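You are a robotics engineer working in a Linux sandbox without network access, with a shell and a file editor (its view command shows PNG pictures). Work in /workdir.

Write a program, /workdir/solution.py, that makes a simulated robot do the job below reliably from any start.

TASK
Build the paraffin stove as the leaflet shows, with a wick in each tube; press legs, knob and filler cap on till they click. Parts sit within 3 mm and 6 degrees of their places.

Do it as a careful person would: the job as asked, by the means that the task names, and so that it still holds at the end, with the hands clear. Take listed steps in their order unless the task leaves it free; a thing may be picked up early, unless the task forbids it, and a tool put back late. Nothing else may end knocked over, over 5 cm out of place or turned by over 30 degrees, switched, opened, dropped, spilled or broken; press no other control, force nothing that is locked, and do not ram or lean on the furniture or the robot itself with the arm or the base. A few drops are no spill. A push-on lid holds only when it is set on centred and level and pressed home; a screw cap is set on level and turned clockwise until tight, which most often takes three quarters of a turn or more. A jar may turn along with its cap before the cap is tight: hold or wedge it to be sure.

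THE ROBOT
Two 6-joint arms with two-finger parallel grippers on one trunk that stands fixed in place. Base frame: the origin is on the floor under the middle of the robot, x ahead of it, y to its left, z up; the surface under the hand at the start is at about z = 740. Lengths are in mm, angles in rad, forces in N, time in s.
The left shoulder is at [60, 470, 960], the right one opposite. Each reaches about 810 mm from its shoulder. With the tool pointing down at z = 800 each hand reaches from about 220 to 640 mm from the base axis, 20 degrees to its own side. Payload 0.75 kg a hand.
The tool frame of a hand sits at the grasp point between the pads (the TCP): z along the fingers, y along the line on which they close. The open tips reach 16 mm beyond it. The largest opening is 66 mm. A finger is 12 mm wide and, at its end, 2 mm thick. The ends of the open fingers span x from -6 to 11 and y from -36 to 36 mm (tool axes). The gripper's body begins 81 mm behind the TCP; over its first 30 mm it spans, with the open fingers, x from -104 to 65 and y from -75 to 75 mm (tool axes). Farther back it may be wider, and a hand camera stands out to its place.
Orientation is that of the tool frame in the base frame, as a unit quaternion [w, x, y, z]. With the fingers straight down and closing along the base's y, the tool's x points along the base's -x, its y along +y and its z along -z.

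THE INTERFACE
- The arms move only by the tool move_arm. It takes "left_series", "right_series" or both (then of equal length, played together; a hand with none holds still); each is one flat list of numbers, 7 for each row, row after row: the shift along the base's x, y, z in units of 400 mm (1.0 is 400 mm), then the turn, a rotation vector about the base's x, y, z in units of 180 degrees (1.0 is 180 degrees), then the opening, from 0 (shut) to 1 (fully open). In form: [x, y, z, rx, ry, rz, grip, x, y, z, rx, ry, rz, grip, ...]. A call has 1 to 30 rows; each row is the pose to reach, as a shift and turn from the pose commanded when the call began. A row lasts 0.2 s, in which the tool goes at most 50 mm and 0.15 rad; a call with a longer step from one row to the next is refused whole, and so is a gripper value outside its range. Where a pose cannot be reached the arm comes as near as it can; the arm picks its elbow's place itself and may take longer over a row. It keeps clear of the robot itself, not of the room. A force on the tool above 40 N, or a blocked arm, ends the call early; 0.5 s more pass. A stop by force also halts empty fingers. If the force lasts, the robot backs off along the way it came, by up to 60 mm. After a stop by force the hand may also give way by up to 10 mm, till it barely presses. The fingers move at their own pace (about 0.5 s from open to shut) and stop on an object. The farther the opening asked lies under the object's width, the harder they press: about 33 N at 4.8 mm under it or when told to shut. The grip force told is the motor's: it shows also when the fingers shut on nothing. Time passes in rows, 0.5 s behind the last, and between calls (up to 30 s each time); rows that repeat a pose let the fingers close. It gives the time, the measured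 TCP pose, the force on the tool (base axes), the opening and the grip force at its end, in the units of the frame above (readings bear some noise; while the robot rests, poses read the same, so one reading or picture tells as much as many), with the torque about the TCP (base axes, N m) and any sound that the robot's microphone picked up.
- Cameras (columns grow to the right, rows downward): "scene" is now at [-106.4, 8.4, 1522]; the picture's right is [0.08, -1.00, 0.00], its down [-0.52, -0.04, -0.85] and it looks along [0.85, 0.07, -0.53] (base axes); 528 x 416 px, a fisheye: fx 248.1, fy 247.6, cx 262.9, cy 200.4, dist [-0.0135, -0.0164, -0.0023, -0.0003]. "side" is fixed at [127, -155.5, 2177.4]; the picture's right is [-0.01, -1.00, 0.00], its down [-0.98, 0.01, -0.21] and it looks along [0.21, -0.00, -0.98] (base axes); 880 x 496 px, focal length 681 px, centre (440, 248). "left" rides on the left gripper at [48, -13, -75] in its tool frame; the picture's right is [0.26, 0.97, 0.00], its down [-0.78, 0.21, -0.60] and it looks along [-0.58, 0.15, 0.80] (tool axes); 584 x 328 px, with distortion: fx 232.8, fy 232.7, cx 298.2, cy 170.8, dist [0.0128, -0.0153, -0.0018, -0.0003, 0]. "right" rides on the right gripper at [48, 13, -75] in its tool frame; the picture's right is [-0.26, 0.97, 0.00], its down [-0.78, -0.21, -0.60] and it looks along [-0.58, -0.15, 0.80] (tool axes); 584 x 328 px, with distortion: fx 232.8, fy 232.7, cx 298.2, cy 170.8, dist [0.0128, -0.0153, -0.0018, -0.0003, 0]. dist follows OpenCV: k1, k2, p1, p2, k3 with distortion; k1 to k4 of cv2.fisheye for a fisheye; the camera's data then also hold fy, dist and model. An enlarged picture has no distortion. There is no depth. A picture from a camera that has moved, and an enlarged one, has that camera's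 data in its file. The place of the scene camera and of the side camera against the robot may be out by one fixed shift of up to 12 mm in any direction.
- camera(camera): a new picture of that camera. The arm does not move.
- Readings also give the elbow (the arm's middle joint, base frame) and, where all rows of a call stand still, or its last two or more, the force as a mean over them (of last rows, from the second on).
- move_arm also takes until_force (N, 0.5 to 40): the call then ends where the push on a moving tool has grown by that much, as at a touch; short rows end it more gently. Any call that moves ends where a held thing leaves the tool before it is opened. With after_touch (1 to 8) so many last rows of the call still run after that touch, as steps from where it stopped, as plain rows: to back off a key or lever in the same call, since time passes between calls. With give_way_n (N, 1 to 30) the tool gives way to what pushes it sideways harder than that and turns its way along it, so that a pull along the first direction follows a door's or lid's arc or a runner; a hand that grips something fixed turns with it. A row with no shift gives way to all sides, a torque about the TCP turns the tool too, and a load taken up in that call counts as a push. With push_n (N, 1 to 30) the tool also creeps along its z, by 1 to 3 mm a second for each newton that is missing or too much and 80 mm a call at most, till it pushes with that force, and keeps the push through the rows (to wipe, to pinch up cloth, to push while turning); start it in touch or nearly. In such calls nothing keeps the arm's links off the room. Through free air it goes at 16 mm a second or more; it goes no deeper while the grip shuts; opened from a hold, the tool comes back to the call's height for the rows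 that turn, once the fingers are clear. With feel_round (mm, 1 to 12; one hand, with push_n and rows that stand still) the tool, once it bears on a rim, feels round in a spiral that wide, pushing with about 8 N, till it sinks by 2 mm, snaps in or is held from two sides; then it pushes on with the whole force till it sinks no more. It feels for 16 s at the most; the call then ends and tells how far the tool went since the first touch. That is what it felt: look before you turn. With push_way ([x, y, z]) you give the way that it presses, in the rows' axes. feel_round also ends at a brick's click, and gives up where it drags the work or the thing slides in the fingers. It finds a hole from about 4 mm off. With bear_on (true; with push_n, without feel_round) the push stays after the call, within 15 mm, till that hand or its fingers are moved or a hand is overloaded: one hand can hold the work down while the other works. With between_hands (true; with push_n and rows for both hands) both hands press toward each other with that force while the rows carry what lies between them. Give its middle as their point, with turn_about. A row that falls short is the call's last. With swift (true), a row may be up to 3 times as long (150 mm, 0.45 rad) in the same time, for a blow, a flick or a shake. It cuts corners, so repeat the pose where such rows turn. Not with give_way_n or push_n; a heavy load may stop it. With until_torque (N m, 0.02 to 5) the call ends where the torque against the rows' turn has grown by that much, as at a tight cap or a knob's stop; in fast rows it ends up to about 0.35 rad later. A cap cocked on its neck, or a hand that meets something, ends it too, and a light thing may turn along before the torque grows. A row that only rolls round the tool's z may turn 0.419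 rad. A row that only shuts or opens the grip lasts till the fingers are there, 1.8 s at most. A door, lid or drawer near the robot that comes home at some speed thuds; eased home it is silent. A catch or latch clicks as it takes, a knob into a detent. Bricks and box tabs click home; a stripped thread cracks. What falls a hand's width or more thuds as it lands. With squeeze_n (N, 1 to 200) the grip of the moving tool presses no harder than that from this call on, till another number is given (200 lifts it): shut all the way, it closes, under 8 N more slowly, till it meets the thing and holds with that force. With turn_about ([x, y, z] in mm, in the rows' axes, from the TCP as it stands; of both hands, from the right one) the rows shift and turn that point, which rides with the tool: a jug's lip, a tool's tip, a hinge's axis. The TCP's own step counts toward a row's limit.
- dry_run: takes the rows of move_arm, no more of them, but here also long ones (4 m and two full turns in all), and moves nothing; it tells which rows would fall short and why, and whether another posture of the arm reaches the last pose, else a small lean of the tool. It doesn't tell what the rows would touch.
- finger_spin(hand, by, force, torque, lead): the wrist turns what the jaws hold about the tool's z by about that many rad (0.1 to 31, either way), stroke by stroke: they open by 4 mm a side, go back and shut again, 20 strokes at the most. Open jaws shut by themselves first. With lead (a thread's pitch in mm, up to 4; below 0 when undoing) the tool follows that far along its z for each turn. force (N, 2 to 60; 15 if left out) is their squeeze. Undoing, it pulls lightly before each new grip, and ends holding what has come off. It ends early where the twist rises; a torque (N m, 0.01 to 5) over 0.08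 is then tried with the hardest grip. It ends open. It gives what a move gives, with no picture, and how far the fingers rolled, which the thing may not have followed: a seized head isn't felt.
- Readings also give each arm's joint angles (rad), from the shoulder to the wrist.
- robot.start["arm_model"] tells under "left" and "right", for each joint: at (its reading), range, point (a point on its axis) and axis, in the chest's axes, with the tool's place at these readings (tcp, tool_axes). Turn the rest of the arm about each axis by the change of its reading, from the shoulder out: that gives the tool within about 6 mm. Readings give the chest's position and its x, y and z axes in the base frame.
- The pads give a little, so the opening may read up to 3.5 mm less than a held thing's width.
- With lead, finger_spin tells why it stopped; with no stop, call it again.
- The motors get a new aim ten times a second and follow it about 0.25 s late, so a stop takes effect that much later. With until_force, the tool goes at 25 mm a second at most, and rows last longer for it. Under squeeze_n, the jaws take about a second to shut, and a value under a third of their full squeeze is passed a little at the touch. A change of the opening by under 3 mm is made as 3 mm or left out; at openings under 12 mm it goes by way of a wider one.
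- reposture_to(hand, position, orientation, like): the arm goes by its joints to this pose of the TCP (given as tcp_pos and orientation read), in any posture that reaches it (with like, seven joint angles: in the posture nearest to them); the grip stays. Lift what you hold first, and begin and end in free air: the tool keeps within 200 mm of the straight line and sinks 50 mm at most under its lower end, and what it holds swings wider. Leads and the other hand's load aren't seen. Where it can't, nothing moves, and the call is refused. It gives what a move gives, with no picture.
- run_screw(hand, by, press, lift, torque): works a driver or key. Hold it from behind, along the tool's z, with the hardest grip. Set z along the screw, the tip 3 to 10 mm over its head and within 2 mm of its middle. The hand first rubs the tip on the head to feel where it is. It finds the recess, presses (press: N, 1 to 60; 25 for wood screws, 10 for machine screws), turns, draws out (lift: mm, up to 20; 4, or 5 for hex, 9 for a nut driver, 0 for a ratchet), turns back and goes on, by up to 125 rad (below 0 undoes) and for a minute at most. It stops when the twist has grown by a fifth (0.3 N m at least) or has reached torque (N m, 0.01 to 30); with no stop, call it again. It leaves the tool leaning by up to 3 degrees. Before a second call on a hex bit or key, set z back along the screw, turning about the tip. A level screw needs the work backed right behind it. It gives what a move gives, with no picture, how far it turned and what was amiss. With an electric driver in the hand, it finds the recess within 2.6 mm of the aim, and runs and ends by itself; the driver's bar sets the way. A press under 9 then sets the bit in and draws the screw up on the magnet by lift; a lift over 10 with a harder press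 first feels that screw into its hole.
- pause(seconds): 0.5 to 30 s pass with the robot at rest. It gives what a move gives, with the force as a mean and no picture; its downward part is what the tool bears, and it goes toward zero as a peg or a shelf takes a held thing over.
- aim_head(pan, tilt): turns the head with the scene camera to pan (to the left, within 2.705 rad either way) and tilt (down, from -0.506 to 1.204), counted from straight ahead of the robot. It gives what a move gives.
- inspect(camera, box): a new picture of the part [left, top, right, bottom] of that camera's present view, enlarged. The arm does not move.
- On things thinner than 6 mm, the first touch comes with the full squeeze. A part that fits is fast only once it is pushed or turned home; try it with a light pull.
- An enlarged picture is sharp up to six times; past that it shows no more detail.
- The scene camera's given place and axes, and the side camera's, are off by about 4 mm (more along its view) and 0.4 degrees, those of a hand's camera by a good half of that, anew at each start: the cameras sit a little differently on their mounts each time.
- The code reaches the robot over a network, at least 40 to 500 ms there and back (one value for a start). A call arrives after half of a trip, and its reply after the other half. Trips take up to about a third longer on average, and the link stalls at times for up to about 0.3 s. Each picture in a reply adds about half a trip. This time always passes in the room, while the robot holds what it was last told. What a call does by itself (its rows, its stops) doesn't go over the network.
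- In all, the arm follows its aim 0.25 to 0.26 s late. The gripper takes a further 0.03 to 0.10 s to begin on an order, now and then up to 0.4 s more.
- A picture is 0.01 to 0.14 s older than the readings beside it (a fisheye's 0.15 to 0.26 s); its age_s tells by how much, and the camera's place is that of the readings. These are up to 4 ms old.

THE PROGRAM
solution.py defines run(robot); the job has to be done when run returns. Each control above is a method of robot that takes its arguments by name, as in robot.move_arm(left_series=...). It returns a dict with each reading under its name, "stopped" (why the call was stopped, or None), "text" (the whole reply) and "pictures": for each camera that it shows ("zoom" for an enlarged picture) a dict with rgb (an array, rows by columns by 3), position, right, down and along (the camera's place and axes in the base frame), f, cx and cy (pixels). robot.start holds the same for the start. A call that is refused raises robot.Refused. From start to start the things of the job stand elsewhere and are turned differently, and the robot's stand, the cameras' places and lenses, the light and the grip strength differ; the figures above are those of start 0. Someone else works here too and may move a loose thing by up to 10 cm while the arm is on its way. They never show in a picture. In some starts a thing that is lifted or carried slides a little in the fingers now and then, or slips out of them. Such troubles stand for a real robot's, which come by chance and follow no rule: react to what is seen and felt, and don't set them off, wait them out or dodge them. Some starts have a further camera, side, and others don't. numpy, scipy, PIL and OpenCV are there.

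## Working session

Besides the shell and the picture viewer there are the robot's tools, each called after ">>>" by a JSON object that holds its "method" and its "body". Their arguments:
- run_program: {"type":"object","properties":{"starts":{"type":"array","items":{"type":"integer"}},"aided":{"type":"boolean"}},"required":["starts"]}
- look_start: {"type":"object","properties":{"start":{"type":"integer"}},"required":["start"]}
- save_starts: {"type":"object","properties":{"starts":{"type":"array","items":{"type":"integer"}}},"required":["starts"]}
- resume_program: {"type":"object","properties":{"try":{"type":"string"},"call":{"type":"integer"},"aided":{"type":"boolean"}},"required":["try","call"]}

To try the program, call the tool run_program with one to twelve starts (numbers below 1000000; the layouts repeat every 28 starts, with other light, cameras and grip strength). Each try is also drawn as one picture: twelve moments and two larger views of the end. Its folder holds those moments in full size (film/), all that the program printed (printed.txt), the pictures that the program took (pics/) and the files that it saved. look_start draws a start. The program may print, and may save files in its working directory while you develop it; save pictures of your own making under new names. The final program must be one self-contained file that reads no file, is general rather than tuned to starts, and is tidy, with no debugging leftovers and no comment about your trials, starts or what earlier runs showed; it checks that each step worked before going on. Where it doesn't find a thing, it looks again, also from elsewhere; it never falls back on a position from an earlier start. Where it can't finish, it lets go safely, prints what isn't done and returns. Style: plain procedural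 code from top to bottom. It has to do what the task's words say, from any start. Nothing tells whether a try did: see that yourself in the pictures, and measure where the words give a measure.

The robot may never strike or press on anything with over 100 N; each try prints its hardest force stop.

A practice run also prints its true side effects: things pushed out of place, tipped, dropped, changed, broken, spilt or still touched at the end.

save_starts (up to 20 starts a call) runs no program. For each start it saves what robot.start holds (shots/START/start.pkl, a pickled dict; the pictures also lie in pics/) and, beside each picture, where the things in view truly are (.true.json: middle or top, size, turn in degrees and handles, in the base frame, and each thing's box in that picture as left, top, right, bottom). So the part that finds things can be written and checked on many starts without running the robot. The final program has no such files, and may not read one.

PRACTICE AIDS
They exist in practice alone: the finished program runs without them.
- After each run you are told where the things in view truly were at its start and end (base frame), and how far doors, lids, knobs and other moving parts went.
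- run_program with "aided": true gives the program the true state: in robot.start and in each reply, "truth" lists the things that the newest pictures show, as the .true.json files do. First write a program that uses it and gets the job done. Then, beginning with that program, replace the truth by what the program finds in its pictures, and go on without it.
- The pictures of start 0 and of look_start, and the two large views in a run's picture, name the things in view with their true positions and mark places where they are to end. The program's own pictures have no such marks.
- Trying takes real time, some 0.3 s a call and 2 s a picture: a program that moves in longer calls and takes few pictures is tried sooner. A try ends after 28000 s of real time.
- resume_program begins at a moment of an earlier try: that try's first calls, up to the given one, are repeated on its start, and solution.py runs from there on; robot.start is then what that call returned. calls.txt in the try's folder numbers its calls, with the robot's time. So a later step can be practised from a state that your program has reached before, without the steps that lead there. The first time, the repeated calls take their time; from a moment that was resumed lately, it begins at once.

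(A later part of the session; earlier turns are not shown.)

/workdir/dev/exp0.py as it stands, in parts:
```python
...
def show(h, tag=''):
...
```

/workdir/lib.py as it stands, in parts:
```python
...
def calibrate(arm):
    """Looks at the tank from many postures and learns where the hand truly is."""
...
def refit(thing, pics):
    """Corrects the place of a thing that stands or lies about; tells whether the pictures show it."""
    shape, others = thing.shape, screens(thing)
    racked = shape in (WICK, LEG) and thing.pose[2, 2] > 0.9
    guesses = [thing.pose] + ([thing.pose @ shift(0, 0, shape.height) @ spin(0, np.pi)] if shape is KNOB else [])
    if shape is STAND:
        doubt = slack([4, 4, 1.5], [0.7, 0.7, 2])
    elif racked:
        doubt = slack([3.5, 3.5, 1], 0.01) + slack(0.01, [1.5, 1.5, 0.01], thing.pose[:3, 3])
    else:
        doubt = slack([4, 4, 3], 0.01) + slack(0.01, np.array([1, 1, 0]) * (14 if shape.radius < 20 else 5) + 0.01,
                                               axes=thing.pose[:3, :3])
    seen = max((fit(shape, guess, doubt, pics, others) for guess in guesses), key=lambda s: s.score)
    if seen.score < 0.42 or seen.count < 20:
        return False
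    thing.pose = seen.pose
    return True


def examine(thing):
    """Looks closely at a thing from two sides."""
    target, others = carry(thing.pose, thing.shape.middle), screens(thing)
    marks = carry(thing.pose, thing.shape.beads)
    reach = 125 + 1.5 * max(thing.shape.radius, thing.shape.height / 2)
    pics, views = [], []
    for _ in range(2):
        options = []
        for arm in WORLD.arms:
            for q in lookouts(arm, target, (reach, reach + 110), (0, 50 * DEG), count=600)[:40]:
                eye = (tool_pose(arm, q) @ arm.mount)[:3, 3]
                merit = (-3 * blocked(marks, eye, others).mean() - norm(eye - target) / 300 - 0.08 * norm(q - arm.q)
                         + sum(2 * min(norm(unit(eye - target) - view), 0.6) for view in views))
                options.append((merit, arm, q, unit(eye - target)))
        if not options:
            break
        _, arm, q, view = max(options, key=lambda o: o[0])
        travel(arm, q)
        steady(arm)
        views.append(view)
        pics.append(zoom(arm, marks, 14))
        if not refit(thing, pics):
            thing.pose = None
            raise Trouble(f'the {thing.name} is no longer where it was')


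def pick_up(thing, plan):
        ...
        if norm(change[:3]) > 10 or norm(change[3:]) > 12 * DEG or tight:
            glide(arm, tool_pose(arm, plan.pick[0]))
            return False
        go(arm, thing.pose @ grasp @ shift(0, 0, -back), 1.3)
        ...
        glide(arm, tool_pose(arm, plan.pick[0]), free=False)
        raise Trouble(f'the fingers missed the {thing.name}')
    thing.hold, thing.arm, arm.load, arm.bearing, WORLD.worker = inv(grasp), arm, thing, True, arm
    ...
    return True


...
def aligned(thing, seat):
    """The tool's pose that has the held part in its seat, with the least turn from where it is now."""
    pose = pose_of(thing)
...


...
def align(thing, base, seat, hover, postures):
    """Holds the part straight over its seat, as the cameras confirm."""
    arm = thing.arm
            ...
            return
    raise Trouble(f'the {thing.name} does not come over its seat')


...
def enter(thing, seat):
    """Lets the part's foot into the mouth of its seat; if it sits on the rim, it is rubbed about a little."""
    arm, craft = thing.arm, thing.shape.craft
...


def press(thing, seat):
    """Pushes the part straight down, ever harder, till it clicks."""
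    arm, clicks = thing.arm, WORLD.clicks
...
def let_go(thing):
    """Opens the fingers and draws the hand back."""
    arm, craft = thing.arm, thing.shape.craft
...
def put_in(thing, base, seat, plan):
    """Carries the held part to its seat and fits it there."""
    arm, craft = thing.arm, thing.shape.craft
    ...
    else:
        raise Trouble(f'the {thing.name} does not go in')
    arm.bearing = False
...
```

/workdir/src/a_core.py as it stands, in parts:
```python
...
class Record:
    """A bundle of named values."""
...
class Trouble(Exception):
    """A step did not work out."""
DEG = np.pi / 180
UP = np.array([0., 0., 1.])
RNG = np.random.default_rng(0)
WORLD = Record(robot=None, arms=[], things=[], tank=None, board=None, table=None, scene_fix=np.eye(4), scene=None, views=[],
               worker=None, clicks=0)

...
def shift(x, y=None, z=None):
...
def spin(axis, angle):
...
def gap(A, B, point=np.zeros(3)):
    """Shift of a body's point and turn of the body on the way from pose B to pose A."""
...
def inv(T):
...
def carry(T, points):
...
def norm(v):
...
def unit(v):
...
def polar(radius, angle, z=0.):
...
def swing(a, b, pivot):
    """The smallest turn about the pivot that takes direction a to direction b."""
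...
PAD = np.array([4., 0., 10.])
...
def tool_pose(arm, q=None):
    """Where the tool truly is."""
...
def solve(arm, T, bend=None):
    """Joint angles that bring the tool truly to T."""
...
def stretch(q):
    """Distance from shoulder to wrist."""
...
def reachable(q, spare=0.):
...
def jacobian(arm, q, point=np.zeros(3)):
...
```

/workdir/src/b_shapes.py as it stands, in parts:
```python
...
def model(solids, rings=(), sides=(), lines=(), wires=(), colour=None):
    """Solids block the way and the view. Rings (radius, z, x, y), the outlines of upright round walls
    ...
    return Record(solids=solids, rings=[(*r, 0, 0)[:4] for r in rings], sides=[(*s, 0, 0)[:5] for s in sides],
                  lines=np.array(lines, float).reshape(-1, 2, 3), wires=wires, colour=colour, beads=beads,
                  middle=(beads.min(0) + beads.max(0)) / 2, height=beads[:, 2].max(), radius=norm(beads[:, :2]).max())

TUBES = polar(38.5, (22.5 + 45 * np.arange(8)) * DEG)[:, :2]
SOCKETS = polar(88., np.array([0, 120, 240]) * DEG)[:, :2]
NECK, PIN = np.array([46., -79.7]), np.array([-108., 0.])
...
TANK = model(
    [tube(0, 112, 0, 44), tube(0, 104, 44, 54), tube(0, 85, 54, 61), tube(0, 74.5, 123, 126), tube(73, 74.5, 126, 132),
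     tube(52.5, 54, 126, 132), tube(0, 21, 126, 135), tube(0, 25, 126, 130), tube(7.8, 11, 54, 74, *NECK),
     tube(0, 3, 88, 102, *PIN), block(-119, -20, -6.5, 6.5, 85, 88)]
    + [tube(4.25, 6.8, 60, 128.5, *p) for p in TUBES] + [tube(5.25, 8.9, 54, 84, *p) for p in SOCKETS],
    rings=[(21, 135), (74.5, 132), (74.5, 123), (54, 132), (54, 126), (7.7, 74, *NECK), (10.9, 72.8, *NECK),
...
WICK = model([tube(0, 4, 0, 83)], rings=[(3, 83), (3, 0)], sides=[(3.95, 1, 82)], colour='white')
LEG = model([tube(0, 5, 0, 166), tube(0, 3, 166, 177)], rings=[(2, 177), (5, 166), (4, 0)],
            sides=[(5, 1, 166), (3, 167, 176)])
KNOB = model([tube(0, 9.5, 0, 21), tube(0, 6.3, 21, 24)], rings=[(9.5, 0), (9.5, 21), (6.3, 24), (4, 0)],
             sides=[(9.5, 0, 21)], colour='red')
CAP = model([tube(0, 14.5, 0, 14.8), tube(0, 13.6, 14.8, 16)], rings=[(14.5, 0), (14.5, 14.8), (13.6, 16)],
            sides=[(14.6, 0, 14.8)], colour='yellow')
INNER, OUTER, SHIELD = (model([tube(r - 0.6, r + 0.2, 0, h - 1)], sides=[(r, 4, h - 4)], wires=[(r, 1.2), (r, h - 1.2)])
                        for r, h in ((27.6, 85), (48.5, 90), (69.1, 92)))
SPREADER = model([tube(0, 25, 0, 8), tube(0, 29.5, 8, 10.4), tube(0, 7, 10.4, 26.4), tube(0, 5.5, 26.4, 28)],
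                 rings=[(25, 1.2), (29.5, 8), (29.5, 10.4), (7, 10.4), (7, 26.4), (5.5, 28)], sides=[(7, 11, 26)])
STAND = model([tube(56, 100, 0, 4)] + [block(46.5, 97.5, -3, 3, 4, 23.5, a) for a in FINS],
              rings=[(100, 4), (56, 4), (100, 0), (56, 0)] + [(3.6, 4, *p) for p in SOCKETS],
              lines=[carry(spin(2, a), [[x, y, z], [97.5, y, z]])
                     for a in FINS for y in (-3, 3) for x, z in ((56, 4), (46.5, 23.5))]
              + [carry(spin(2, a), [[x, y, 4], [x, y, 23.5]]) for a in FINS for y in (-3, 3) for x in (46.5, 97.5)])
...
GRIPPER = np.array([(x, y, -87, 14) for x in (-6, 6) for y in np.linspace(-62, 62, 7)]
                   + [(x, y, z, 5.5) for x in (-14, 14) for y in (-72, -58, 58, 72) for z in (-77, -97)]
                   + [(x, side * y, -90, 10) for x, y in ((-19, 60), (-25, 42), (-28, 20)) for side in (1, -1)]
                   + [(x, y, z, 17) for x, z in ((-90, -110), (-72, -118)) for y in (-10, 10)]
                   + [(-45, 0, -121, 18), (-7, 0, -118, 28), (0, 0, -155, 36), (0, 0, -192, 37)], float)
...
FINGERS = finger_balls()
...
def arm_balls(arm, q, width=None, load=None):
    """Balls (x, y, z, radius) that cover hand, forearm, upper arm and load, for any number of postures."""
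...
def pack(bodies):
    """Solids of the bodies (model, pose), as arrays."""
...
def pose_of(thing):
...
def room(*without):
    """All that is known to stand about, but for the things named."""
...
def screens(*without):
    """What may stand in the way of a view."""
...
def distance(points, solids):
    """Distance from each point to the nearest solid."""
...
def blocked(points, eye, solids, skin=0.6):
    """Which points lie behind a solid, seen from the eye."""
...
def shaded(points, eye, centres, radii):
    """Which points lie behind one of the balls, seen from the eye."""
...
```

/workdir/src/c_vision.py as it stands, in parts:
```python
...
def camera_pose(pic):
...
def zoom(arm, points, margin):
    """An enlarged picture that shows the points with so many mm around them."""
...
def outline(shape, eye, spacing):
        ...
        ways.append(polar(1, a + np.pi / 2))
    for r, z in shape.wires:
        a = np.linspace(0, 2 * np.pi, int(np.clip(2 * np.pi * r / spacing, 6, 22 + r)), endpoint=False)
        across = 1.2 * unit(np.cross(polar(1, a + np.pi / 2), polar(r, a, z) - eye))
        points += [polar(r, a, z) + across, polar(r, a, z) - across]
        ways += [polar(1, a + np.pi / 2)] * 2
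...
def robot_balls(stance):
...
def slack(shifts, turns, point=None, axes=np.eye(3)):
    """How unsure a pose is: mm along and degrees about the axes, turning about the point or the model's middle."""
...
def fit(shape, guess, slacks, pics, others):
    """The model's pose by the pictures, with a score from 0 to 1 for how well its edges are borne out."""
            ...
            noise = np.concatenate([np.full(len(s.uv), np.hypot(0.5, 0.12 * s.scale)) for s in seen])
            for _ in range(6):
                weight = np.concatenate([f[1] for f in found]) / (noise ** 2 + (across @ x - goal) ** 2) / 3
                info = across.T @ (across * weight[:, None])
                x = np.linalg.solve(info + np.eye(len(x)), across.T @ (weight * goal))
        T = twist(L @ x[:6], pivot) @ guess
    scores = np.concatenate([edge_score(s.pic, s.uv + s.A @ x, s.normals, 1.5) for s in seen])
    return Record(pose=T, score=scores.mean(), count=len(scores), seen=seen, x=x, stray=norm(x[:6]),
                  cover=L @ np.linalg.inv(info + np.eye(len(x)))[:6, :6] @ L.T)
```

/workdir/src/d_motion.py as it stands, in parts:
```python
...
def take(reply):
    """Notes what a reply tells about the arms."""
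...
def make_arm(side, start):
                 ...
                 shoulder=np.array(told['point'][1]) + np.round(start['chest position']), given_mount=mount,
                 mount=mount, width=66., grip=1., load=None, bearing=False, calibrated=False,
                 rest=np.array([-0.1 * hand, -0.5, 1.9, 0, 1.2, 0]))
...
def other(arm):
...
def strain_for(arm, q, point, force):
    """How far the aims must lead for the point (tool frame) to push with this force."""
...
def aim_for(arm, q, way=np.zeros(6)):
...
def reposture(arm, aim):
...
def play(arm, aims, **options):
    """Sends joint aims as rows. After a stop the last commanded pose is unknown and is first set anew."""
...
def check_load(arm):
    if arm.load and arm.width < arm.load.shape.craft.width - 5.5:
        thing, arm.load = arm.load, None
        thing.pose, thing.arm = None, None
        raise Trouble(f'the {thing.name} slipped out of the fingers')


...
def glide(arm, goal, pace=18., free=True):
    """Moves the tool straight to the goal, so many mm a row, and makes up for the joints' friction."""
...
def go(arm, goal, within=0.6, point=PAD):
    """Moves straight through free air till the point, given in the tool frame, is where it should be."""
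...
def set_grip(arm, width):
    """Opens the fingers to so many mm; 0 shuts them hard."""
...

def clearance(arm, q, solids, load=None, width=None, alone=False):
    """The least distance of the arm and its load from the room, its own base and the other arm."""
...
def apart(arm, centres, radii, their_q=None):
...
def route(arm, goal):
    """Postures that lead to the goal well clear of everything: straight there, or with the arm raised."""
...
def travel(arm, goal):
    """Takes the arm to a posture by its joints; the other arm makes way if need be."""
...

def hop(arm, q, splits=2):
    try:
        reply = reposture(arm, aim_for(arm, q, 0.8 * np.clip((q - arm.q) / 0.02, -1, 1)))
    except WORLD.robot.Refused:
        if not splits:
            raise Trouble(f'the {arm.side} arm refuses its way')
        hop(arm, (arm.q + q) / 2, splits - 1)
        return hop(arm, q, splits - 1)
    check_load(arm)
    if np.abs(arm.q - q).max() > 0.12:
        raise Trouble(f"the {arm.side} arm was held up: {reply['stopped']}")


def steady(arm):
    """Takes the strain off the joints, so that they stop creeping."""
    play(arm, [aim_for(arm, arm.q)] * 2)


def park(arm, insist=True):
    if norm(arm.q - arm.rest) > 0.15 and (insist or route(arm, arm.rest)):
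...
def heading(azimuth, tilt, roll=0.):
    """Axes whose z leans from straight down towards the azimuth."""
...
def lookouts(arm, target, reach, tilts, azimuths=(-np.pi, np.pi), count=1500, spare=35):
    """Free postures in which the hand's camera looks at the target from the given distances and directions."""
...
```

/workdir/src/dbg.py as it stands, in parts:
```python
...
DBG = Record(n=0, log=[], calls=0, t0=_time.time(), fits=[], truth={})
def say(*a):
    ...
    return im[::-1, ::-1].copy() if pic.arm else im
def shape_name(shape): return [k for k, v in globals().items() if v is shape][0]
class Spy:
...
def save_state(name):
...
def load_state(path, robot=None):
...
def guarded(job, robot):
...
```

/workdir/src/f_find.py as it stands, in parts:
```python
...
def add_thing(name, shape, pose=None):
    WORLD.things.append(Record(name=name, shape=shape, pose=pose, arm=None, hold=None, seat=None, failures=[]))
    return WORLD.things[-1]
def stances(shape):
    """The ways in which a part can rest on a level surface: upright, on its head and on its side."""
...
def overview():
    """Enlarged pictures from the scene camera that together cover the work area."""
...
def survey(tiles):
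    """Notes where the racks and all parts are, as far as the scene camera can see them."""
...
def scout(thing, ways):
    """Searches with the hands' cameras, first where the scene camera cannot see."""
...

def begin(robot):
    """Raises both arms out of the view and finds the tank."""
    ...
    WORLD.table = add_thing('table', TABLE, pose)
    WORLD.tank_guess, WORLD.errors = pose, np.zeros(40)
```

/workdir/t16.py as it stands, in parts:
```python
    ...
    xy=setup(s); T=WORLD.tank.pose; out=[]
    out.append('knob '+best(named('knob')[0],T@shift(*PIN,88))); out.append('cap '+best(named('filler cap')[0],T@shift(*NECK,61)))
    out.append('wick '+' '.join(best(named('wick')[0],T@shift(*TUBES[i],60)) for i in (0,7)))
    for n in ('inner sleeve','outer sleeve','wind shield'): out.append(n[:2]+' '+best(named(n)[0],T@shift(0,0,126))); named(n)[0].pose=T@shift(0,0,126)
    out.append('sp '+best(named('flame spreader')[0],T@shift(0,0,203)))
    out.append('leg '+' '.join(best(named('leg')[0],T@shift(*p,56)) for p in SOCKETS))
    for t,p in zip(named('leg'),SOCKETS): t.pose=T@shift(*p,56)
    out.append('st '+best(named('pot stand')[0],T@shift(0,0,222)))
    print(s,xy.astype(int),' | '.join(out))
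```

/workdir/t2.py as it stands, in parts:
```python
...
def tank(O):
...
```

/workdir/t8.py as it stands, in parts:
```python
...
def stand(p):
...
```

```bash
cd /workdir; cp -r src src_old_ctx5; cat > src/g_plan.py <<'E'
# ---------------------------------------------------------------- planning grips

def craft(shape, spots, tilts, lift, start, hovers, entry, weight, short=0., aside=0., press=False, symmetry=24):
    """How a part is handled. Spots (azimuth, radius, height, thickness) are where the pads may hold it and tilts how
    far the tool may lean there, the best first. It is lifted by lift and brought to start mm over its seat, from
    aside where the burner is in the way. It is watched at the hovers, engages at entry and is let go at short."""
    options = [(spot, tilt, roll) for spot in spots for tilt in tilts for roll in (0, np.pi)]
    poses = np.array([spin(2, a * DEG) @ shift(0, r, h) @ heading(0, tilt * DEG, roll) @ shift(-PAD)
                      for (a, r, h, _), tilt, roll in options])
    widths = np.array([spot[3] for spot, _, _ in options])
    merit = np.array([-abs(abs(tilt) - tilts[0]) / 20 - (spot[2] != spots[0][2]) for spot, tilt, _ in options])
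    opening = min(widths.max() + 15, 66)
    balls = np.vstack([FINGERS + np.outer(np.sign(FINGERS[:, 1]), [0, opening / 2, 0, 0]), GRIPPER])
    free = (distance(carry(poses, balls[:, :3]), pack([(shape, np.eye(4))])) - balls[:, 3]).min(-1) > 2
    shape.craft = Record(grips=poses[free], merit=merit[free], widths=widths[free], opening=opening, lift=lift,
                         start=start, hovers=hovers, entry=entry, weight=weight, short=short, aside=aside, press=press,
                         turns=spin(2, np.arange(symmetry) * 2 * np.pi / symmetry))


LEANS = (0, 15, -15, 28, -28, 40, -40, 50, -50, 60, -60)
craft(KNOB, [(0, 0, 14, 19)], (45, 0, 15, 30, 55, 65, 75, 85, 95, 135), 50, 45, [24], 14, 0.1, press=True)
craft(CAP, [(0, 0, 11, 29)], (20, 0, 10, 30, 40, 50, 60, 70, 135), 50, 24, [23], 13, 0.3, aside=35, press=True)
craft(WICK, [(0, 0, 73, 8)], (60, 20, 30, 40, 50, 70, 80), 60, 103, [78], 68, 0.05, short=12)
craft(INNER, [(0, 0, 66, 56)], (50, 20, 30, 40, 60, 70, 80), 50, 53, [28], 9, 0.6)
craft(OUTER, [(0, 48.6, h, 2) for h in (79, 83)], LEANS, 50, 102, [100, 20], 6, 1.1)
craft(SHIELD, [(0, 69.2, h, 2) for h in (81, 85)], LEANS, 50, 107, [105, 20], 6, 1.6)
craft(SPREADER, [(0, 0, 21, 14)], (30, 0, 15, 40, 50, 60, 70), 50, 43, [18], 8, 0.8)
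craft(LEG, [(0, 0, 158, 10), (0, 0, 173.5, 6)], (60, 30, 40, 50, 70, 80, 90), 70, 60, [38], 28, 1., press=True)
craft(STAND, [(a, 78, 3, 44) for a in range(0, 120, 8)], LEANS, 50, 42, [20], 11, 4., symmetry=3)


def pick_stroke(grasp, craft):
    """Tool poses from the first look to the lifted part."""
    return np.stack([grasp @ shift(0, 0, -70), grasp @ shift(0, 0, -25), grasp, shift(craft.lift / 2 * UP) @ grasp,
                     shift(craft.lift * UP) @ grasp], -3)


def place_stroke(seat, grips, craft):
    """Tool poses from above the seat to where the empty hand is clear again."""
    seated = seat @ craft.turns @ grips[:, None]
    start = craft.start * UP + craft.aside * unit((seat - WORLD.tank.pose)[:3, 3] * [1, 1, 0])
    low = shift(craft.short * UP) @ seated
    return np.stack([shift(start) @ seated, shift(min(craft.hovers[0], craft.short + 50) * UP) @ seated,
                     low, low @ shift(0, 0, -20), low @ shift(0, 0, -55)], -3)


def rate(arm, strokes, solids, opening, needs, ease=0.04):
    """Joint angles for the strokes, with either bend of the wrist, and how roomy and easy each is."""
    q = np.stack([solve(arm, strokes, bend) for bend in (1, -1)], -3)
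    merit = np.full(q.shape[:-2], -np.inf)
    able = reachable(q, ease).all(-1) & (np.abs(np.diff(q, axis=-2)).max((-1, -2)) < 0.9)
    good = q[able]
    if len(good):
        spare = np.full(len(good), 8.)
        for i in 2, 0, 4, 1, 3:
            left = spare > 0
            if left.any():
                room_left = clearance(arm, good[left, i], solids, width=opening, alone=True) - needs[i]
                spare[left] = np.minimum(spare[left], room_left)
        strain = (np.maximum(stretch(good) - 555, 0) / 8 + 10 * np.maximum(0.55 - np.abs(good[..., 4]), 0)
                  + 2 * np.maximum(np.abs(good[..., 3]) - 1.3, 0)).max(-1)
        merit[able] = np.where(spare > 0, 3 * np.log(0.1 + np.maximum(spare, 0) / 8) - strain, -np.inf)
    return q.reshape(len(strokes), -1, 5, 6), merit.reshape(len(strokes), -1)


def rate_places(arm, thing, seat, grips):
    craft, held = thing.shape.craft, thing.arm is not None
    return rate(arm, place_stroke(seat, grips, craft), room(thing), craft.opening - 5,
                np.array([12, 4, 2, 3, 12]) - 3 * held, -0.02 if held else 0.04)


def plan_place(thing, seat):
    """The best postures for bringing a held part to the seat, or None."""
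    places, merit = rate_places(thing.arm, thing, seat, inv(thing.hold)[None])
    merit = merit[0] - 0.8 * norm(places[0, :, 0, 3:] - thing.arm.q[3:])
    return places[0, merit.argmax()] if merit.max() > -np.inf else None


def plan_transfer(thing, seat):
    """The best hand, grip and postures for picking the part up on its way to the seat, or None."""
    craft, best = thing.shape.craft, None
    strokes = pick_stroke(thing.pose @ craft.turns @ craft.grips[:, None], craft)
    for arm in WORLD.arms:
        picks, pick_merit = rate(arm, strokes, room(thing), craft.opening, (14, 4, 1, 3, 12))
        usable = np.nonzero(pick_merit.max(1) > -np.inf)[0]
        if not len(usable):
            continue
        places, place_merit = rate_places(arm, thing, seat, craft.grips[usable])
        swirl = norm(picks[usable, :, None, 4, 3:] - places[:, None, :, 0, 3:])
        merit = pick_merit[usable, :, None] + place_merit[:, None] + craft.merit[usable, None, None] - 0.8 * swirl
        merit += (arm is WORLD.worker) + RNG.normal(0, min(0.7 * thing.failures, 2), merit.shape)
        g, i, _ = np.unravel_index(merit.argmax(), merit.shape)
        if merit.max() > (best.merit if best else -np.inf):
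            best = Record(merit=merit.max(), thing=thing, arm=arm, grip=craft.grips[usable[g]],
                          width=craft.widths[usable[g]], pick=picks[usable[g], i])
    return best


def free_places(thing):
    """Poses in which the part could rest on the board, clear of everything else."""
    shape, others = thing.shape, room(thing, WORLD.board, WORLD.table)
    ways = stances(shape)
    ways = ways[2:] if shape in (WICK, LEG) else [ways[0]] * len(ways) + ways[2:] * (shape in (KNOB, CAP))
    for _ in range(400):
        place = shift(RNG.uniform(-190, 120), RNG.uniform(-360, 360), 0) @ ways[RNG.integers(len(ways))]
        beads = carry(place, shape.beads)
        on_board = (beads[:, :2] > [-200, -370]).all() and (beads[:, :2] < [130, 370]).all()
        if on_board and distance(carry(WORLD.board.pose, beads), others).min() > 22:
            yield WORLD.board.pose @ place


def leads_on(thing, place, seat):
    """Whether the part could be taken from that place to its seat."""
    pose, arm = thing.pose, thing.arm
    thing.pose, thing.arm = place, None
    plan = plan_transfer(thing, seat)
    thing.pose, thing.arm = pose, arm
    return plan is not None and plan.merit > -16


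def plan_stopover(thing, seat):
    """A place on the board where the part can be set down for a better grip; failing that, any place for it."""
    options = []
    for place in free_places(thing):
        if (plan_place(thing, place) if thing.arm else plan_transfer(thing, place)) is not None:
            if seat is None or leads_on(thing, place, seat):
                return place
            options.append(place)
        if len(options) > 25:
            break
    if not options:
        raise Trouble(f'the {thing.name} cannot be handled where it is')
    return max(options, key=lambda place: place[2, 2])


E
cat > src/h_work.py <<'E'
# ---------------------------------------------------------------- picking up

def refit(thing, pics):
    """Corrects the place of a thing that stands or lies about; tells whether the pictures show it."""
    shape, others = thing.shape, screens(thing)
    slender = shape in (WICK, LEG)
    guesses = [thing.pose]
    if shape is KNOB or shape is LEG and thing.pose[2, 2] < 0.7 or shape is CAP and thing.failures:
        guesses.append(thing.pose @ shift(0, 0, shape.height) @ spin(0, np.pi))
    if shape is STAND:
        doubt = slack([4, 4, 1.5], [0.7, 0.7, 2])
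    elif slender and thing.pose[2, 2] > 0.9:
        doubt = slack([3.5, 3.5, 1], 0.01) + slack(0.01, [1.5, 1.5, 0.01], thing.pose[:3, 3])
    else:
        doubt = slack([4, 4, 3], 0.01) + slack(0.01, np.array([1, 1, 0]) * (14 if shape in (KNOB, CAP) else 5) + 0.01,
                                               axes=thing.pose[:3, :3])
    seen = max((fit(shape, guess, doubt, pics, others) for guess in guesses), key=lambda s: s.score)
    if seen.score < 0.42 or seen.count < 20:
        return False
    thing.pose = seen.pose
    return True


def examine(thing):
    """Looks closely at a thing from two sides."""
    target, others = carry(thing.pose, thing.shape.middle), screens(thing)
    marks = carry(thing.pose, thing.shape.beads)
    reach = 125 + 1.5 * max(thing.shape.radius, thing.shape.height / 2)
    pics, views = [], []
    for _ in range(2):
        options = []
        for arm in WORLD.arms:
            for q in lookouts(arm, target, (reach, reach + 110), (0, 50 * DEG), count=600)[:40]:
                eye = (tool_pose(arm, q) @ arm.mount)[:3, 3]
                merit = (-3 * blocked(marks, eye, others).mean() - norm(eye - target) / 300 - 0.08 * norm(q - arm.q)
                         + sum(2 * min(norm(unit(eye - target) - view), 0.6) for view in views))
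                options.append((merit, arm, q, unit(eye - target)))
        if not options:
            break
        _, arm, q, view = max(options, key=lambda o: o[0])
        open_wide(arm)
        travel(arm, q)
        steady(arm)
        views.append(view)
        pics.append(zoom(arm, marks, 14))
        if not refit(thing, pics):
            lose(thing, 'is no longer where it was')
    thing.examined = True


def make_room(arm, postures):
    """Takes the other arm away if it stands near any of these postures."""
    if apart(arm, *arm_balls(arm, postures)).min() < 45:
        park(other(arm))


def pick_up(plan):
    """Closes in on the part, looking twice, and lifts it."""
    thing, arm, craft, planned = plan.thing, plan.arm, plan.thing.shape.craft, plan.thing.pose
    grasp = inv(planned) @ tool_pose(arm, plan.pick[2])
    make_room(arm, plan.pick)
    travel(arm, plan.pick[0])
    set_grip(arm, craft.opening)
    pics, arm.retreat = [], tool_pose(arm)
    for back in (25, 0):
        marks = carry(thing.pose, thing.shape.beads)
        pics.append(zoom(arm, marks[norm(marks - carry(thing.pose, grasp[:3, 3])) < 150], 12))
        pics[-1].doubt = 0.25
        if not refit(thing, pics):
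            lose(thing, 'is no longer where it was')
        change = gap(thing.pose, planned, grasp[:3, 3])
        tight = clearance(arm, solve(arm, thing.pose @ grasp), room(thing), alone=True) < -1
        if norm(change[:3]) > 10 or norm(change[3:]) > 12 * DEG or tight:
            raise Trouble(f'the {thing.name} lies otherwise than it seemed')
        miss = go(arm, thing.pose @ grasp @ shift(0, 0, -back), 2. if back else 1.3)
    if miss > 4 or abs(set_grip(arm, 0) - plan.width + 1.5) > 3.5:
        set_grip(arm, craft.opening)
        raise Trouble(f'the fingers missed the {thing.name}')
    off_centre = carry(inv(tool_pose(arm)) @ thing.pose @ grasp, PAD) - PAD
    thing.hold, thing.arm, thing.width = shift(off_centre * [1, 0, 1]) @ inv(grasp), arm, arm.width
    arm.load, arm.bearing, WORLD.worker = thing, True, arm
    arm.retreat = shift(craft.lift * UP) @ tool_pose(arm)
    withdraw(arm)


# ---------------------------------------------------------------- watching a part go in

def stove():
    """The tank with all that sits on it, as one model in the tank's frame."""
    solids, rings, sides, wires = [], [], [], []
    for part in WORLD.built:
        shape, T = part.shape, inv(WORLD.tank.pose) @ part.pose

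        def at(z):
            return carry(T, z * UP)

        solids += [(T @ S, half, inner) for S, half, inner in shape.solids]
        rings += [(r, at(z)[2], x + at(z)[0], y + at(z)[1]) for r, z, x, y in shape.rings]
        sides += [(r, at(low)[2], at(high)[2], x + at(high)[0], y + at(high)[1]) for r, low, high, x, y in shape.sides]
        wires += [(r, at(z)[2], *at(z)[:2]) for r, z, _, _ in shape.wires]
    return model(solids, rings, sides, TANK.lines, wires)


def register(pic, *without):
    """Corrects a picture's place by the stove in it, so that what it shows is measured against the stove."""
    shape, pose, others = stove(), WORLD.tank.pose, screens(*WORLD.built, *without)
    pic.doubt = 0.
    for doubt in slack(1.2 if pic.arm else 2.5, 0.35), slack(5, 1.2):
        seen = fit(shape, pose, doubt, [pic], others)
        if seen.score > 0.4 and seen.count > 30:
            pic.fix, pic.doubt = pose @ inv(seen.pose), 0.15
            return True
    return False


def seat_marks(thing, seat):
    """The foot of the part, and the mouth that it has to enter."""
    foot = thing.shape.beads[thing.shape.beads[:, 2] < 1] * [1.05, 1.05, 1]
    return np.vstack([carry(pose_of(thing), foot + 2 * UP), carry(seat, foot + (thing.shape.craft.entry + 1) * UP)])


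def shown_share(marks, camera, others, balls):
    eye, ahead = camera[:3, 3], unit(carry(inv(camera), marks))
    return 1 - (blocked(marks, eye, others) | shaded(marks, eye, *balls) | (np.abs(ahead[:, 1]) > 0.55)).mean()


def stance_now():
    return [(a, a.q, a.width) for a in WORLD.arms]


def watch_from(arm, thing, marks, postures, eyes):
    """Sets the free arm's camera where it sees the marks well, across the views so far, and out of the way."""
    others, target, carrier = screens(thing), marks.mean(0), other(arm)
    reach = 150 + 0.9 * thing.shape.radius
    options = lookouts(arm, target, (reach, reach + 150), (35 * DEG, 85 * DEG), count=2500, spare=40)
    options = np.vstack([arm.q, options[:150]])
    balls = arm_balls(arm, options)
    options = options[np.min([apart(arm, *balls, q) for q in postures], 0) > 45]
    hand, merits = arm_balls(carrier, carrier.q), []
    for q in options:
        camera = tool_pose(arm, q) @ arm.mount
        view = unit(target - camera[:3, 3])
        across = min([norm(np.cross(unit(target - e), view)) for e in eyes] + [0.75])
        merits.append(4 * shown_share(marks, camera, others, hand) + 3 * across - abs(view[2] + 0.45)
                      - abs(norm(target - camera[:3, 3]) - reach) / 250 - max(stretch(q) - 555, 0) / 40
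                      - 9 * (view @ camera[:3, :3] @ [0, -0.25, 0.97] < 0.965)
                      - 0.1 * norm(q - arm.q) + 0.35 * np.array_equal(q, arm.q))
    for best in [options[i] for i in np.argsort(merits)[::-1][:4] if merits[i] > 0.5]:
        if np.array_equal(best, arm.q):
            return True
        if route(arm, best):
            travel(arm, best)
            set_grip(arm, 66) if arm.grip < 1 else steady(arm)
            return True
    return False


def stove_picture(arm, thing, marks):
    """A picture of the part and its surroundings on the stove, if the stove is recognised in it."""
    pic = zoom(arm, marks, max(42 - thing.shape.radius, 18))
    return [pic] if register(pic, *[thing] * (thing.arm is None)) else []


def foot_doubt(seen, shape):
    lever = seen.pose[:3, 3] - carry(seen.pose, shape.middle)
    foot = np.c_[np.eye(3), np.cross(lever, np.eye(3))]
    return np.sqrt(np.linalg.eigvalsh((foot @ seen.cover @ foot.T)[:2, :2]).max())


def measure(thing, seat, postures):
    """Finds how the held part hangs in the fingers and against the stove, by views from several sides."""
    arm, shape, tool = thing.arm, thing.shape, tool_pose(thing.arm)
    marks, others, balls = seat_marks(thing, seat), screens(thing), robot_balls(stance_now())
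    body = carry(pose_of(thing), shape.beads[shape.beads[:, 2] < 95])
    pics, found = [], None
    if shown_share(marks, camera_pose(WORLD.scene), others, balls) > 0.4:
        pics += stove_picture(None, thing, np.vstack([marks, body]))
    if shown_share(body, tool @ arm.mount, others, balls) > 0.3 and (not pics or shape.radius > 20):
        pics += stove_picture(arm, thing, np.vstack([marks, body]))
    for look in range(3):
        if watch_from(other(arm), thing, marks, postures, [camera_pose(p)[:3, 3] for p in pics]):
            pics += stove_picture(other(arm), thing, np.vstack([marks, body]))
        for wide in (1, 3) if pics else ():
            doubt = slack(1, 0.3) + slack(wide * np.array([1.5, 0.5, 1.5]), wide * np.array([2, 3.5, 2]),
                                          carry(tool, PAD), tool[:3, :3])
            seen = fit(shape, pose_of(thing), doubt, pics, others)
            if seen.score > (found.score - 0.03 * wide if found else 0.42) and seen.count > 25:
                found = seen
            if seen.score > 0.6:
                break
        if found and foot_doubt(found, shape) < 0.7:
            break
    if found is None and not pics:
        WORLD.doubtful = True
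        raise Trouble('the stove is no longer where it was')
    if found is None and thing.width < 3:
        lose(thing, 'is no longer in the fingers')
    if found is None:
        raise Trouble(f'the {thing.name} cannot be made out in the fingers')
    thing.hold = inv(tool) @ found.pose


def aligned(thing, seat):
    """The tool's pose that has the held part in its seat, with the least turn from where it is now."""
    return nearest_seat(thing, seat) @ inv(thing.hold)


def nearest_seat(thing, seat):
    pose = pose_of(thing)
    if thing.shape is STAND:
        return min(seat @ thing.shape.craft.turns, key=lambda T: norm(gap(T, pose)[3:]))
    goal = swing(pose[:3, 2], seat[:3, 2], np.zeros(3)) @ pose
    goal[:3, 3] = seat[:3, 3]
    return goal


def height_over(thing, seat):
    return (pose_of(thing) - seat)[2, 3]


def align(thing, seat, hover, postures):
    """Holds the part straight over its seat, as the cameras confirm."""
    arm, craft = thing.arm, thing.shape.craft
    for _ in range(4):
        go(arm, shift(hover * UP) @ aligned(thing, seat), 2.5, thing.hold[:3, 3])
        measure(thing, seat, postures)
        low = solve(arm, shift(craft.short * UP) @ aligned(thing, seat))
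        if clearance(arm, low, room(thing), alone=True) < -1 or not reachable(low, -0.08):
            raise Trouble(f'the {thing.name} has shifted in the fingers')
        miss = gap(shift(hover * UP) @ aligned(thing, seat), tool_pose(arm), thing.hold[:3, 3])
        if norm(miss[:2]) < 8 and norm(miss[3:]) < 6 * DEG:
            return
    raise Trouble(f'the {thing.name} does not come over its seat')


def enter(thing, seat):
    """Lets the part's foot into the mouth of its seat; if it sits on the rim, it is rubbed about a little."""
    arm, craft = thing.arm, thing.shape.craft
    foot = thing.hold[:3, 3]
    go(arm, shift(craft.hovers[-1] * UP) @ aligned(thing, seat), 2., foot)
    go(arm, shift((craft.entry + 4) * UP) @ aligned(thing, seat), 0.9, foot)
    deep = shift((craft.entry - 8) * UP) @ aligned(thing, seat)
    for aside in [np.zeros(3)] + [polar(r, a + r) for r in (1.5, 3) for a in np.arange(4) * np.pi / 2]:
        glide(arm, shift(aside) @ deep, 3, free=False)
        if height_over(thing, seat) < craft.entry - 3.5:
            return True
    return False


def press(thing, seat):
    """Pushes the part straight down, ever harder, till it clicks."""
    arm, foot = thing.arm, thing.hold[:3, 3]
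    for force in (6, 12, 17, 22, 26, 30):
        if WORLD.clicks > thing.clicks:
            break
        q = solve(arm, shift(max(height_over(thing, seat) - 3, 0) * UP) @ aligned(thing, seat))
        way = -np.sign(jacobian(arm, q, foot)[2]) * [0, 1, 1, 0, 1, 0]
        if play(arm, [aim_for(arm, q, 0.6 * way) + strain_for(arm, q, foot, -force * UP)] * 4)['stopped']:
            break
    steady(arm)
    return WORLD.clicks > thing.clicks


def let_go(thing):
    """Opens the fingers and draws the hand back."""
    arm = thing.arm
    thing.pose, thing.arm, arm.load = pose_of(thing), None, None
    set_grip(arm, thing.shape.craft.opening - 5)
    arm.retreat = tool_pose(arm) @ shift(0, 0, -55)
    withdraw(arm)


def put_in(thing, seat, postures):
    """Carries the held part to its seat and fits it there."""
    arm, craft = thing.arm, thing.shape.craft
    make_room(arm, postures)
    travel(arm, postures[0])
    thing.clicks = WORLD.clicks
    for hover in craft.hovers:
        align(thing, seat, hover, postures)
    arm.retreat = shift(craft.hovers[-1] * UP) @ aligned(thing, seat)
    for _ in range(2):
        if enter(thing, seat):
            break
        align(thing, seat, craft.hovers[-1], postures)
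    else:
        raise Trouble(f'the {thing.name} does not go in')
    arm.bearing = False
    glide(arm, shift((craft.short - 2) * UP) @ aligned(thing, seat), 6, free=False)
    if craft.press:
        press(thing, seat)
    let_go(thing)


def set_down(thing, place):
    """Sets the held part down on the board."""
    arm, postures = thing.arm, plan_place(thing, place)
    make_room(arm, postures)
    travel(arm, postures[0])
    go(arm, shift(8 * UP) @ aligned(thing, place), 2.)
    arm.bearing = False
    glide(arm, shift(-2 * UP) @ aligned(thing, place), 3, free=False)
    let_go(thing)


def seated(thing, seat):
    """Looks at the part that was let go; tells whether it sits in its place."""
    shape, others, balls = thing.shape, screens(thing), robot_balls(stance_now())
    guess = nearest_seat(thing, seat)
    marks = carry(guess, shape.beads)
    marks = marks[~blocked(marks, marks.mean(0) + 500 * UP, others)]
    pics = []
    for arm in other(WORLD.worker), WORLD.worker, None:
        camera = tool_pose(arm) @ arm.mount if arm else camera_pose(WORLD.scene)
        if len(pics) < 2 and shown_share(marks, camera, others, balls) > 0.3:
            pics += stove_picture(arm, thing, marks)
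    for doubt in slack([1, 1, 3], [1.5, 1.5, 0.5]), slack([3, 3, 8], [5, 5, 1]):
        seen = fit(shape, guess, doubt, pics, others) if pics else Record(score=0)
        if seen.score > 0.42:
            thing.pose = seen.pose
            miss = gap(nearest_seat(thing, seat), thing.pose, shape.middle)
            return norm(miss[:3]) < 2.6 and norm(miss[3:]) < 4 * DEG
    lose(thing, 'is not seen in its place')


E
cat > src/i_main.py <<'E'
# ---------------------------------------------------------------- the job

STEPS = ([('knob', shift(*PIN, 88)), ('filler cap', shift(*NECK, 61))]
         + [('wick', shift(*TUBES[i], 60)) for i in (7, 0, 6, 1, 5, 2, 4, 3)]
         + [(name, shift(0, 0, 126)) for name in ('inner sleeve', 'outer sleeve', 'wind shield')]
         + [('flame spreader', shift(0, 0, 203))] + [('leg', shift(*p, 56)) for p in SOCKETS]
         + [('pot stand', shift(0, 0, 222))])


def loose(name):
    return [t for t in WORLD.things if t.name == name and t not in WORLD.built]


def seat_for(name, nominal):
    """The seat in the base frame; the flame spreader's lies where the inner sleeve has come to stand."""
    seat = WORLD.tank.pose @ nominal
    for part in WORLD.built:
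        if name == 'flame spreader' and part.shape is INNER:
            seat[:2, 3] = carry(part.pose, INNER.height * UP)[:2]
    return seat


def fetch(choices, seat):
    """Takes the handiest of these parts into a hand."""
    best = None
    for thing in choices:
        if not thing.examined and (thing.shape is KNOB or thing.pose[2, 2] < 0.9):
            examine(thing)
        plan = plan_transfer(thing, seat)
        if plan and (best is None or plan.merit > best.merit):
            best = plan
        if best and best.merit > -6:
            break
    best = best or plan_transfer(choices[0], plan_stopover(choices[0], seat))
    WORLD.current = best.thing
    pick_up(best)


def install(name, nominal):
    """Fits one part, and starts over from wherever it is if a step fails."""
    WORLD.current = None
    for attempt in range(10):
        try:
            find_missing()
            seat, thing = seat_for(name, nominal), WORLD.current
            if thing is None or thing.arm is None:
                fetch([thing] if thing else loose(name), seat)
            thing = WORLD.current
            postures = plan_place(thing, seat)
            if postures is None or thing.failures % 4 == 3:
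                set_down(thing, plan_stopover(thing, seat))
                thing.failures += 1
                continue
            put_in(thing, seat, postures)
            if not seated(thing, seat):
                raise Trouble(f'the {name} does not sit right')
            WORLD.built.append(thing)
            return
        except Trouble as trouble:
            print('trying again:', trouble)
            if WORLD.current:
                WORLD.current.failures += 1
            for arm in WORLD.arms:
                withdraw(arm)
    raise Trouble(f'the {name} could not be fitted')


def clear_away():
    """Sets down what a hand still holds and takes both hands away."""
    for arm in WORLD.arms:
        try:
            withdraw(arm)
            if arm.load:
                set_down(arm.load, plan_stopover(arm.load, None))
            park(arm)
        except (Trouble, WORLD.robot.Refused) as trouble:
            print('while clearing away:', trouble)


def run(robot):
    steps = list(STEPS)
    try:
        begin(robot)
        survey(overview())
        for arm in WORLD.arms:
            calibrate(arm)
            park(arm)
        while steps:
            install(*steps[0])
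            steps.pop(0)
        print('the stove is built')
    except (Trouble, robot.Refused) as trouble:
        print(f'stopped: {trouble}; not fitted:', ', '.join(name for name, _ in steps))
    clear_away()
E
python3 - <<'E'
def sub(path,*pairs):
    s=open(path).read()
    for a,b in zip(pairs[::2],pairs[1::2]):
        assert s.count(a)==1,(path,a,s.count(a)); s=s.replace(a,b)
    open(path,'w').write(s)
open('/workdir/ed.py','w').write('''def sub(path,*pairs):
    path='/workdir/src/'+path if '/' not in path else path
    s=open(path).read()
    for a,b in zip(pairs[::2],pairs[1::2]):
        assert s.count(a)==1,(path,a,s.count(a)); s=s.replace(a,b)
    open(path,'w').write(s)
def swap(path,start,end,new):
    path='/workdir/src/'+path if '/' not in path else path
    s=open(path).read(); a=s.index(start); b=s.index(end,a+1) if end else len(s)
    open(path,'w').write(s[:a]+new+s[b:])
''')
from ed import *
sub('a_core.py',"""WORLD = Record(robot=None, arms=[], things=[], tank=None, board=None, table=None, scene_fix=np.eye(4), scene=None, views=[],
               worker=None, clicks=0)""","""WORLD = Record(robot=None, arms=[], things=[], built=[], tank=None, board=None, table=None, scene=None,
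               scene_fix=np.eye(4), views=[], worker=None, current=None, clicks=0, doubtful=False)""")
sub('b_shapes.py',"wires=wires, colour=colour, beads=beads,\n                  middle","wires=[(*w, 0, 0)[:4] for w in wires], colour=colour,\n                  beads=beads, middle")
sub('c_vision.py',"""    for r, z in shape.wires:""","""    for r, z, x, y in shape.wires:""",
"""        across = 1.2 * unit(np.cross(polar(1, a + np.pi / 2), polar(r, a, z) - eye))
        points += [polar(r, a, z) + across, polar(r, a, z) - across]""","""        wire = polar(r, a, z) + [x, y, 0]
        across = 1.2 * unit(np.cross(polar(1, a + np.pi / 2), wire - eye))
        points += [wire + across, wire - across]""")
sub('d_motion.py',"load=None, bearing=False, calibrated=False,","load=None, bearing=False, calibrated=False, retreat=None,",
"""    if arm.load and arm.width < arm.load.shape.craft.width - 5.5:
        thing, arm.load = arm.load, None
        thing.pose, thing.arm = None, None
        raise Trouble(f'the {thing.name} slipped out of the fingers')
""","""    if arm.load and arm.load.width > 3 and arm.width < min(arm.load.width - 2, 2):
        lose(arm.load, 'has slipped out of the fingers')


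def lose(thing, how):
    if thing.arm:
        thing.arm.load = None
    thing.last, thing.pose, thing.arm, thing.examined = pose_of(thing), None, None, False
    raise Trouble(f'the {thing.name} {how}')
""",
"""    for _ in range(6):
        miss = gap(goal, tool_pose(arm), point)
        if norm(miss[:3]) < within and norm(miss[3:]) < 0.012 * within:
            break
        if glide(arm, goal)['stopped']:
            break
""","""    stops = 0
    for _ in range(6):
        miss = gap(goal, tool_pose(arm), point)
        if norm(miss[:3]) < within and norm(miss[3:]) < 0.012 * within or stops > 1:
            break
        stops += bool(glide(arm, goal)['stopped'])
""",
"""def clearance(arm""","""def open_wide(arm):
    if arm.grip < 1 and clearance(arm, arm.q, room(), width=66) > 5:
        set_grip(arm, 66)


def withdraw(arm):
    \"\"\"Takes the hand straight back out of a tight spot.\"\"\"
    goal, arm.retreat = arm.retreat, None
    if goal is not None:
        glide(arm, goal, 10, free=False)


def clearance(arm""")
swap('d_motion.py','def hop(','def steady','''def hop(arm, q, splits=2):
    """One move by the joints. In a stretched arm friction alone can pass for a force, so there it is tried again."""
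    for _ in range(3):
        try:
            reposture(arm, aim_for(arm, q, 0.8 * np.clip((q - arm.q) / 0.02, -1, 1)))
        except WORLD.robot.Refused:
            if not splits:
                raise Trouble(f'the {arm.side} arm refuses its way')
            hop(arm, (arm.q + q) / 2, splits - 1)
            return hop(arm, q, splits - 1)
        check_load(arm)
        if np.abs(arm.q - q).max() < 0.12:
            return
        if stretch(arm.q) < 550:
            break
    raise Trouble(f'the {arm.side} arm was held up')


''')
sub('f_find.py',"arm=None, hold=None, seat=None, failures=[]))","last=pose, arm=None, hold=None, failures=0,\n                               examined=False))",
"""    WORLD.tank_guess, WORLD.errors = pose, np.zeros(40)
""","""    WORLD.tank_guess, WORLD.errors, WORLD.built = pose, np.zeros(40), [WORLD.tank]
""",
"def begin(robot):","""def find_missing():
    for thing in WORLD.things:
        if thing.pose is None:
            thing.pose = scout(thing, stances(thing.shape))


def begin(robot):""")
sub('dbg.py',"def shape_name(shape): return [k for k, v in globals().items() if v is shape][0]","def shape_name(shape): return ([k for k, v in globals().items() if v is shape] + ['STOVE'])[0]")
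E
cat > dev/common.py <<'E'
def named(n): return [t for t in WORLD.things if t.name == n]
def resume(path, robot):
    load_state(path, robot); take(robot.start)
    if not WORLD.built: WORLD.built = [WORLD.tank]
    for t in WORLD.things:
        if not isinstance(vars(t).get('failures'), int): t.failures = 0
        vars(t).setdefault('examined', False)
    for p in [WORLD.scene] + [a.whole for a in WORLD.arms]: vars(p).setdefault('fix', np.eye(4))
    for a in WORLD.arms: vars(a).setdefault('bearing', False); vars(a).setdefault('retreat', None)
def traced(name, show):
    f = globals()[name]
    def g(*a, **k):
        r = f(*a, **k); say(name, *show(r, *a, **k)); return r
    globals()[name] = g
def _rel(t, seat):
    R = inv(seat) @ pose_of(t); return R[:3, 3], R[:2, 2] / DEG
def _F(arm): return DBG.last.get(arm.side + '_wrist_force')
traced('measure', lambda r, t, seat, p: _rel(t, seat))
traced('enter', lambda r, t, seat: (r, *_rel(t, seat), _F(t.arm)))
traced('press', lambda r, t, seat: (r, *_rel(t, seat)))
traced('seated', lambda r, t, seat: (r, t.name, *_rel(t, seat)))
traced('set_down', lambda r, t, place: (t.name, place[:3, 3], place[:3, 2]))
traced('scout', lambda r, t, *a: (t.name, r[:3, 3], r[:3, 2]))
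traced('pick_up', lambda r, p: (p.thing.name, p.arm.side, f'{p.merit:.1f} t{np.arccos(-p.grip[2,2])/DEG:.0f}{"u" if p.grip[2,0]>0 else "d"} h{carry(p.grip, PAD)[2]:.0f}', 'width', p.arm.width, _F(p.arm)))
_install = install
def install(name, nominal):
    _install(name, nominal); say('=== DONE', name, len(WORLD.built) - 1, 'time', DBG.last.get('time_s'), 'real', _time.time() - DBG.t0); save_state(f's{len(WORLD.built) - 1}_{DBG.calls}')
_run = run
E
cat > dev/e8.py <<'E'
def job(robot):
    resume('/workdir/runs/013_start11/found.state', robot)
    for step in STEPS[:3]: install(*step)
def run(robot): guarded(job, robot)
E
sed -i 's/range(10):$/range(ATTEMPTS):/; s/^def loose/ATTEMPTS = 10\n\n\ndef loose/' src/i_main.py; sed -i '1i ATTEMPTS = 2' dev/e8.py; ./build.sh dev/e8.py; python3 t16.py | awk 'NR%3==0 || /^1 |^18|^24/'
```

```text
2 [ 482 -109] knob -2/0 | cap --/-2 | wick -3/0 --/0 | in 0/0 | ou --/0 | wi --/-1 | sp -2/0 | leg --/0 0/0 -7/0 | st -9/-3
25 [494 -71] knob 0/0 | cap --/-2 | wick -2/-0 -5/-0 | in 0/0 | ou -3/-0 | wi -3/-1 | sp 0/0 | leg -6/-0 0/0 -4/0 | st -6/-5
12 [485 -63] knob 0/0 | cap --/-2 | wick -2/-0 -3/-0 | in 0/0 | ou -2/-0 | wi -2/-1 | sp -0/0 | leg -5/0 0/0 -3/0 | st -6/-4
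16 [522 -55] knob 0/0 | cap --/-5 | wick -2/-0 -5/-1 | in 0/0 | ou -4/-0 | wi -4/-1 | sp -1/0 | leg -7/-1 0/-0 -4/0 | st -6/-6
11 [480 -20] knob 0/0 | cap --/-3 | wick -1/-0 -1/-1 | in 0/0 | ou -0/-0 | wi -1/-1 | sp 0/0 | leg -2/-0 0/-0 -1/0 | st -6/-6
26 [530 -20] knob 0/0 | cap --/-5 | wick -1/-2 -3/-1 | in 0/0 | ou -1/-0 | wi -2/-1 | sp 0/0 | leg -5/-3 0/-1 -2/0 | st -6/-6
24 [528  -2] knob 0/0 | cap --/-5 | wick -1/-2 -2/-1 | in 0/0 | ou -0/-0 | wi -1/-1 | sp 0/0 | leg -4/-4 0/-1 -1/0 | st -6/-6
1 [532   6] knob 0/0 | cap --/-5 | wick -1/-2 -2/-1 | in 0/0 | ou -0/-1 | wi -1/-1 | sp 0/0 | leg -4/-5 0/-1 -1/0 | st -6/-6
23 [480  28] knob 0/0 | cap --/-5 | wick -1/-1 -0/-1 | in 0/0 | ou -0/-0 | wi -1/-1 | sp 0/0 | leg -0/-3 0/-1 -0/0 | st -6/-6
14 [529  42] knob 0/0 | cap --/-4 | wick -1/-4 -0/-2 | in 0/0 | ou -0/-3 | wi -1/-4 | sp 0/-1 | leg -2/-7 0/-3 -0/0 | st -6/-6
18 [542  42] knob 0/0 | cap --/-6 | wick -1/-5 -1/-3 | in 0/0 | ou -0/-- | wi -1/-5 | sp 0/-1 | leg -3/-- 0/-4 -0/0 | st -6/-6
19 [480  45] knob 0/0 | cap --/-4 | wick -0/-2 -0/-2 | in 0/0 | ou -0/-0 | wi -1/-1 | sp 0/0 | leg -0/-4 0/-1 0/0 | st -5/-6
```

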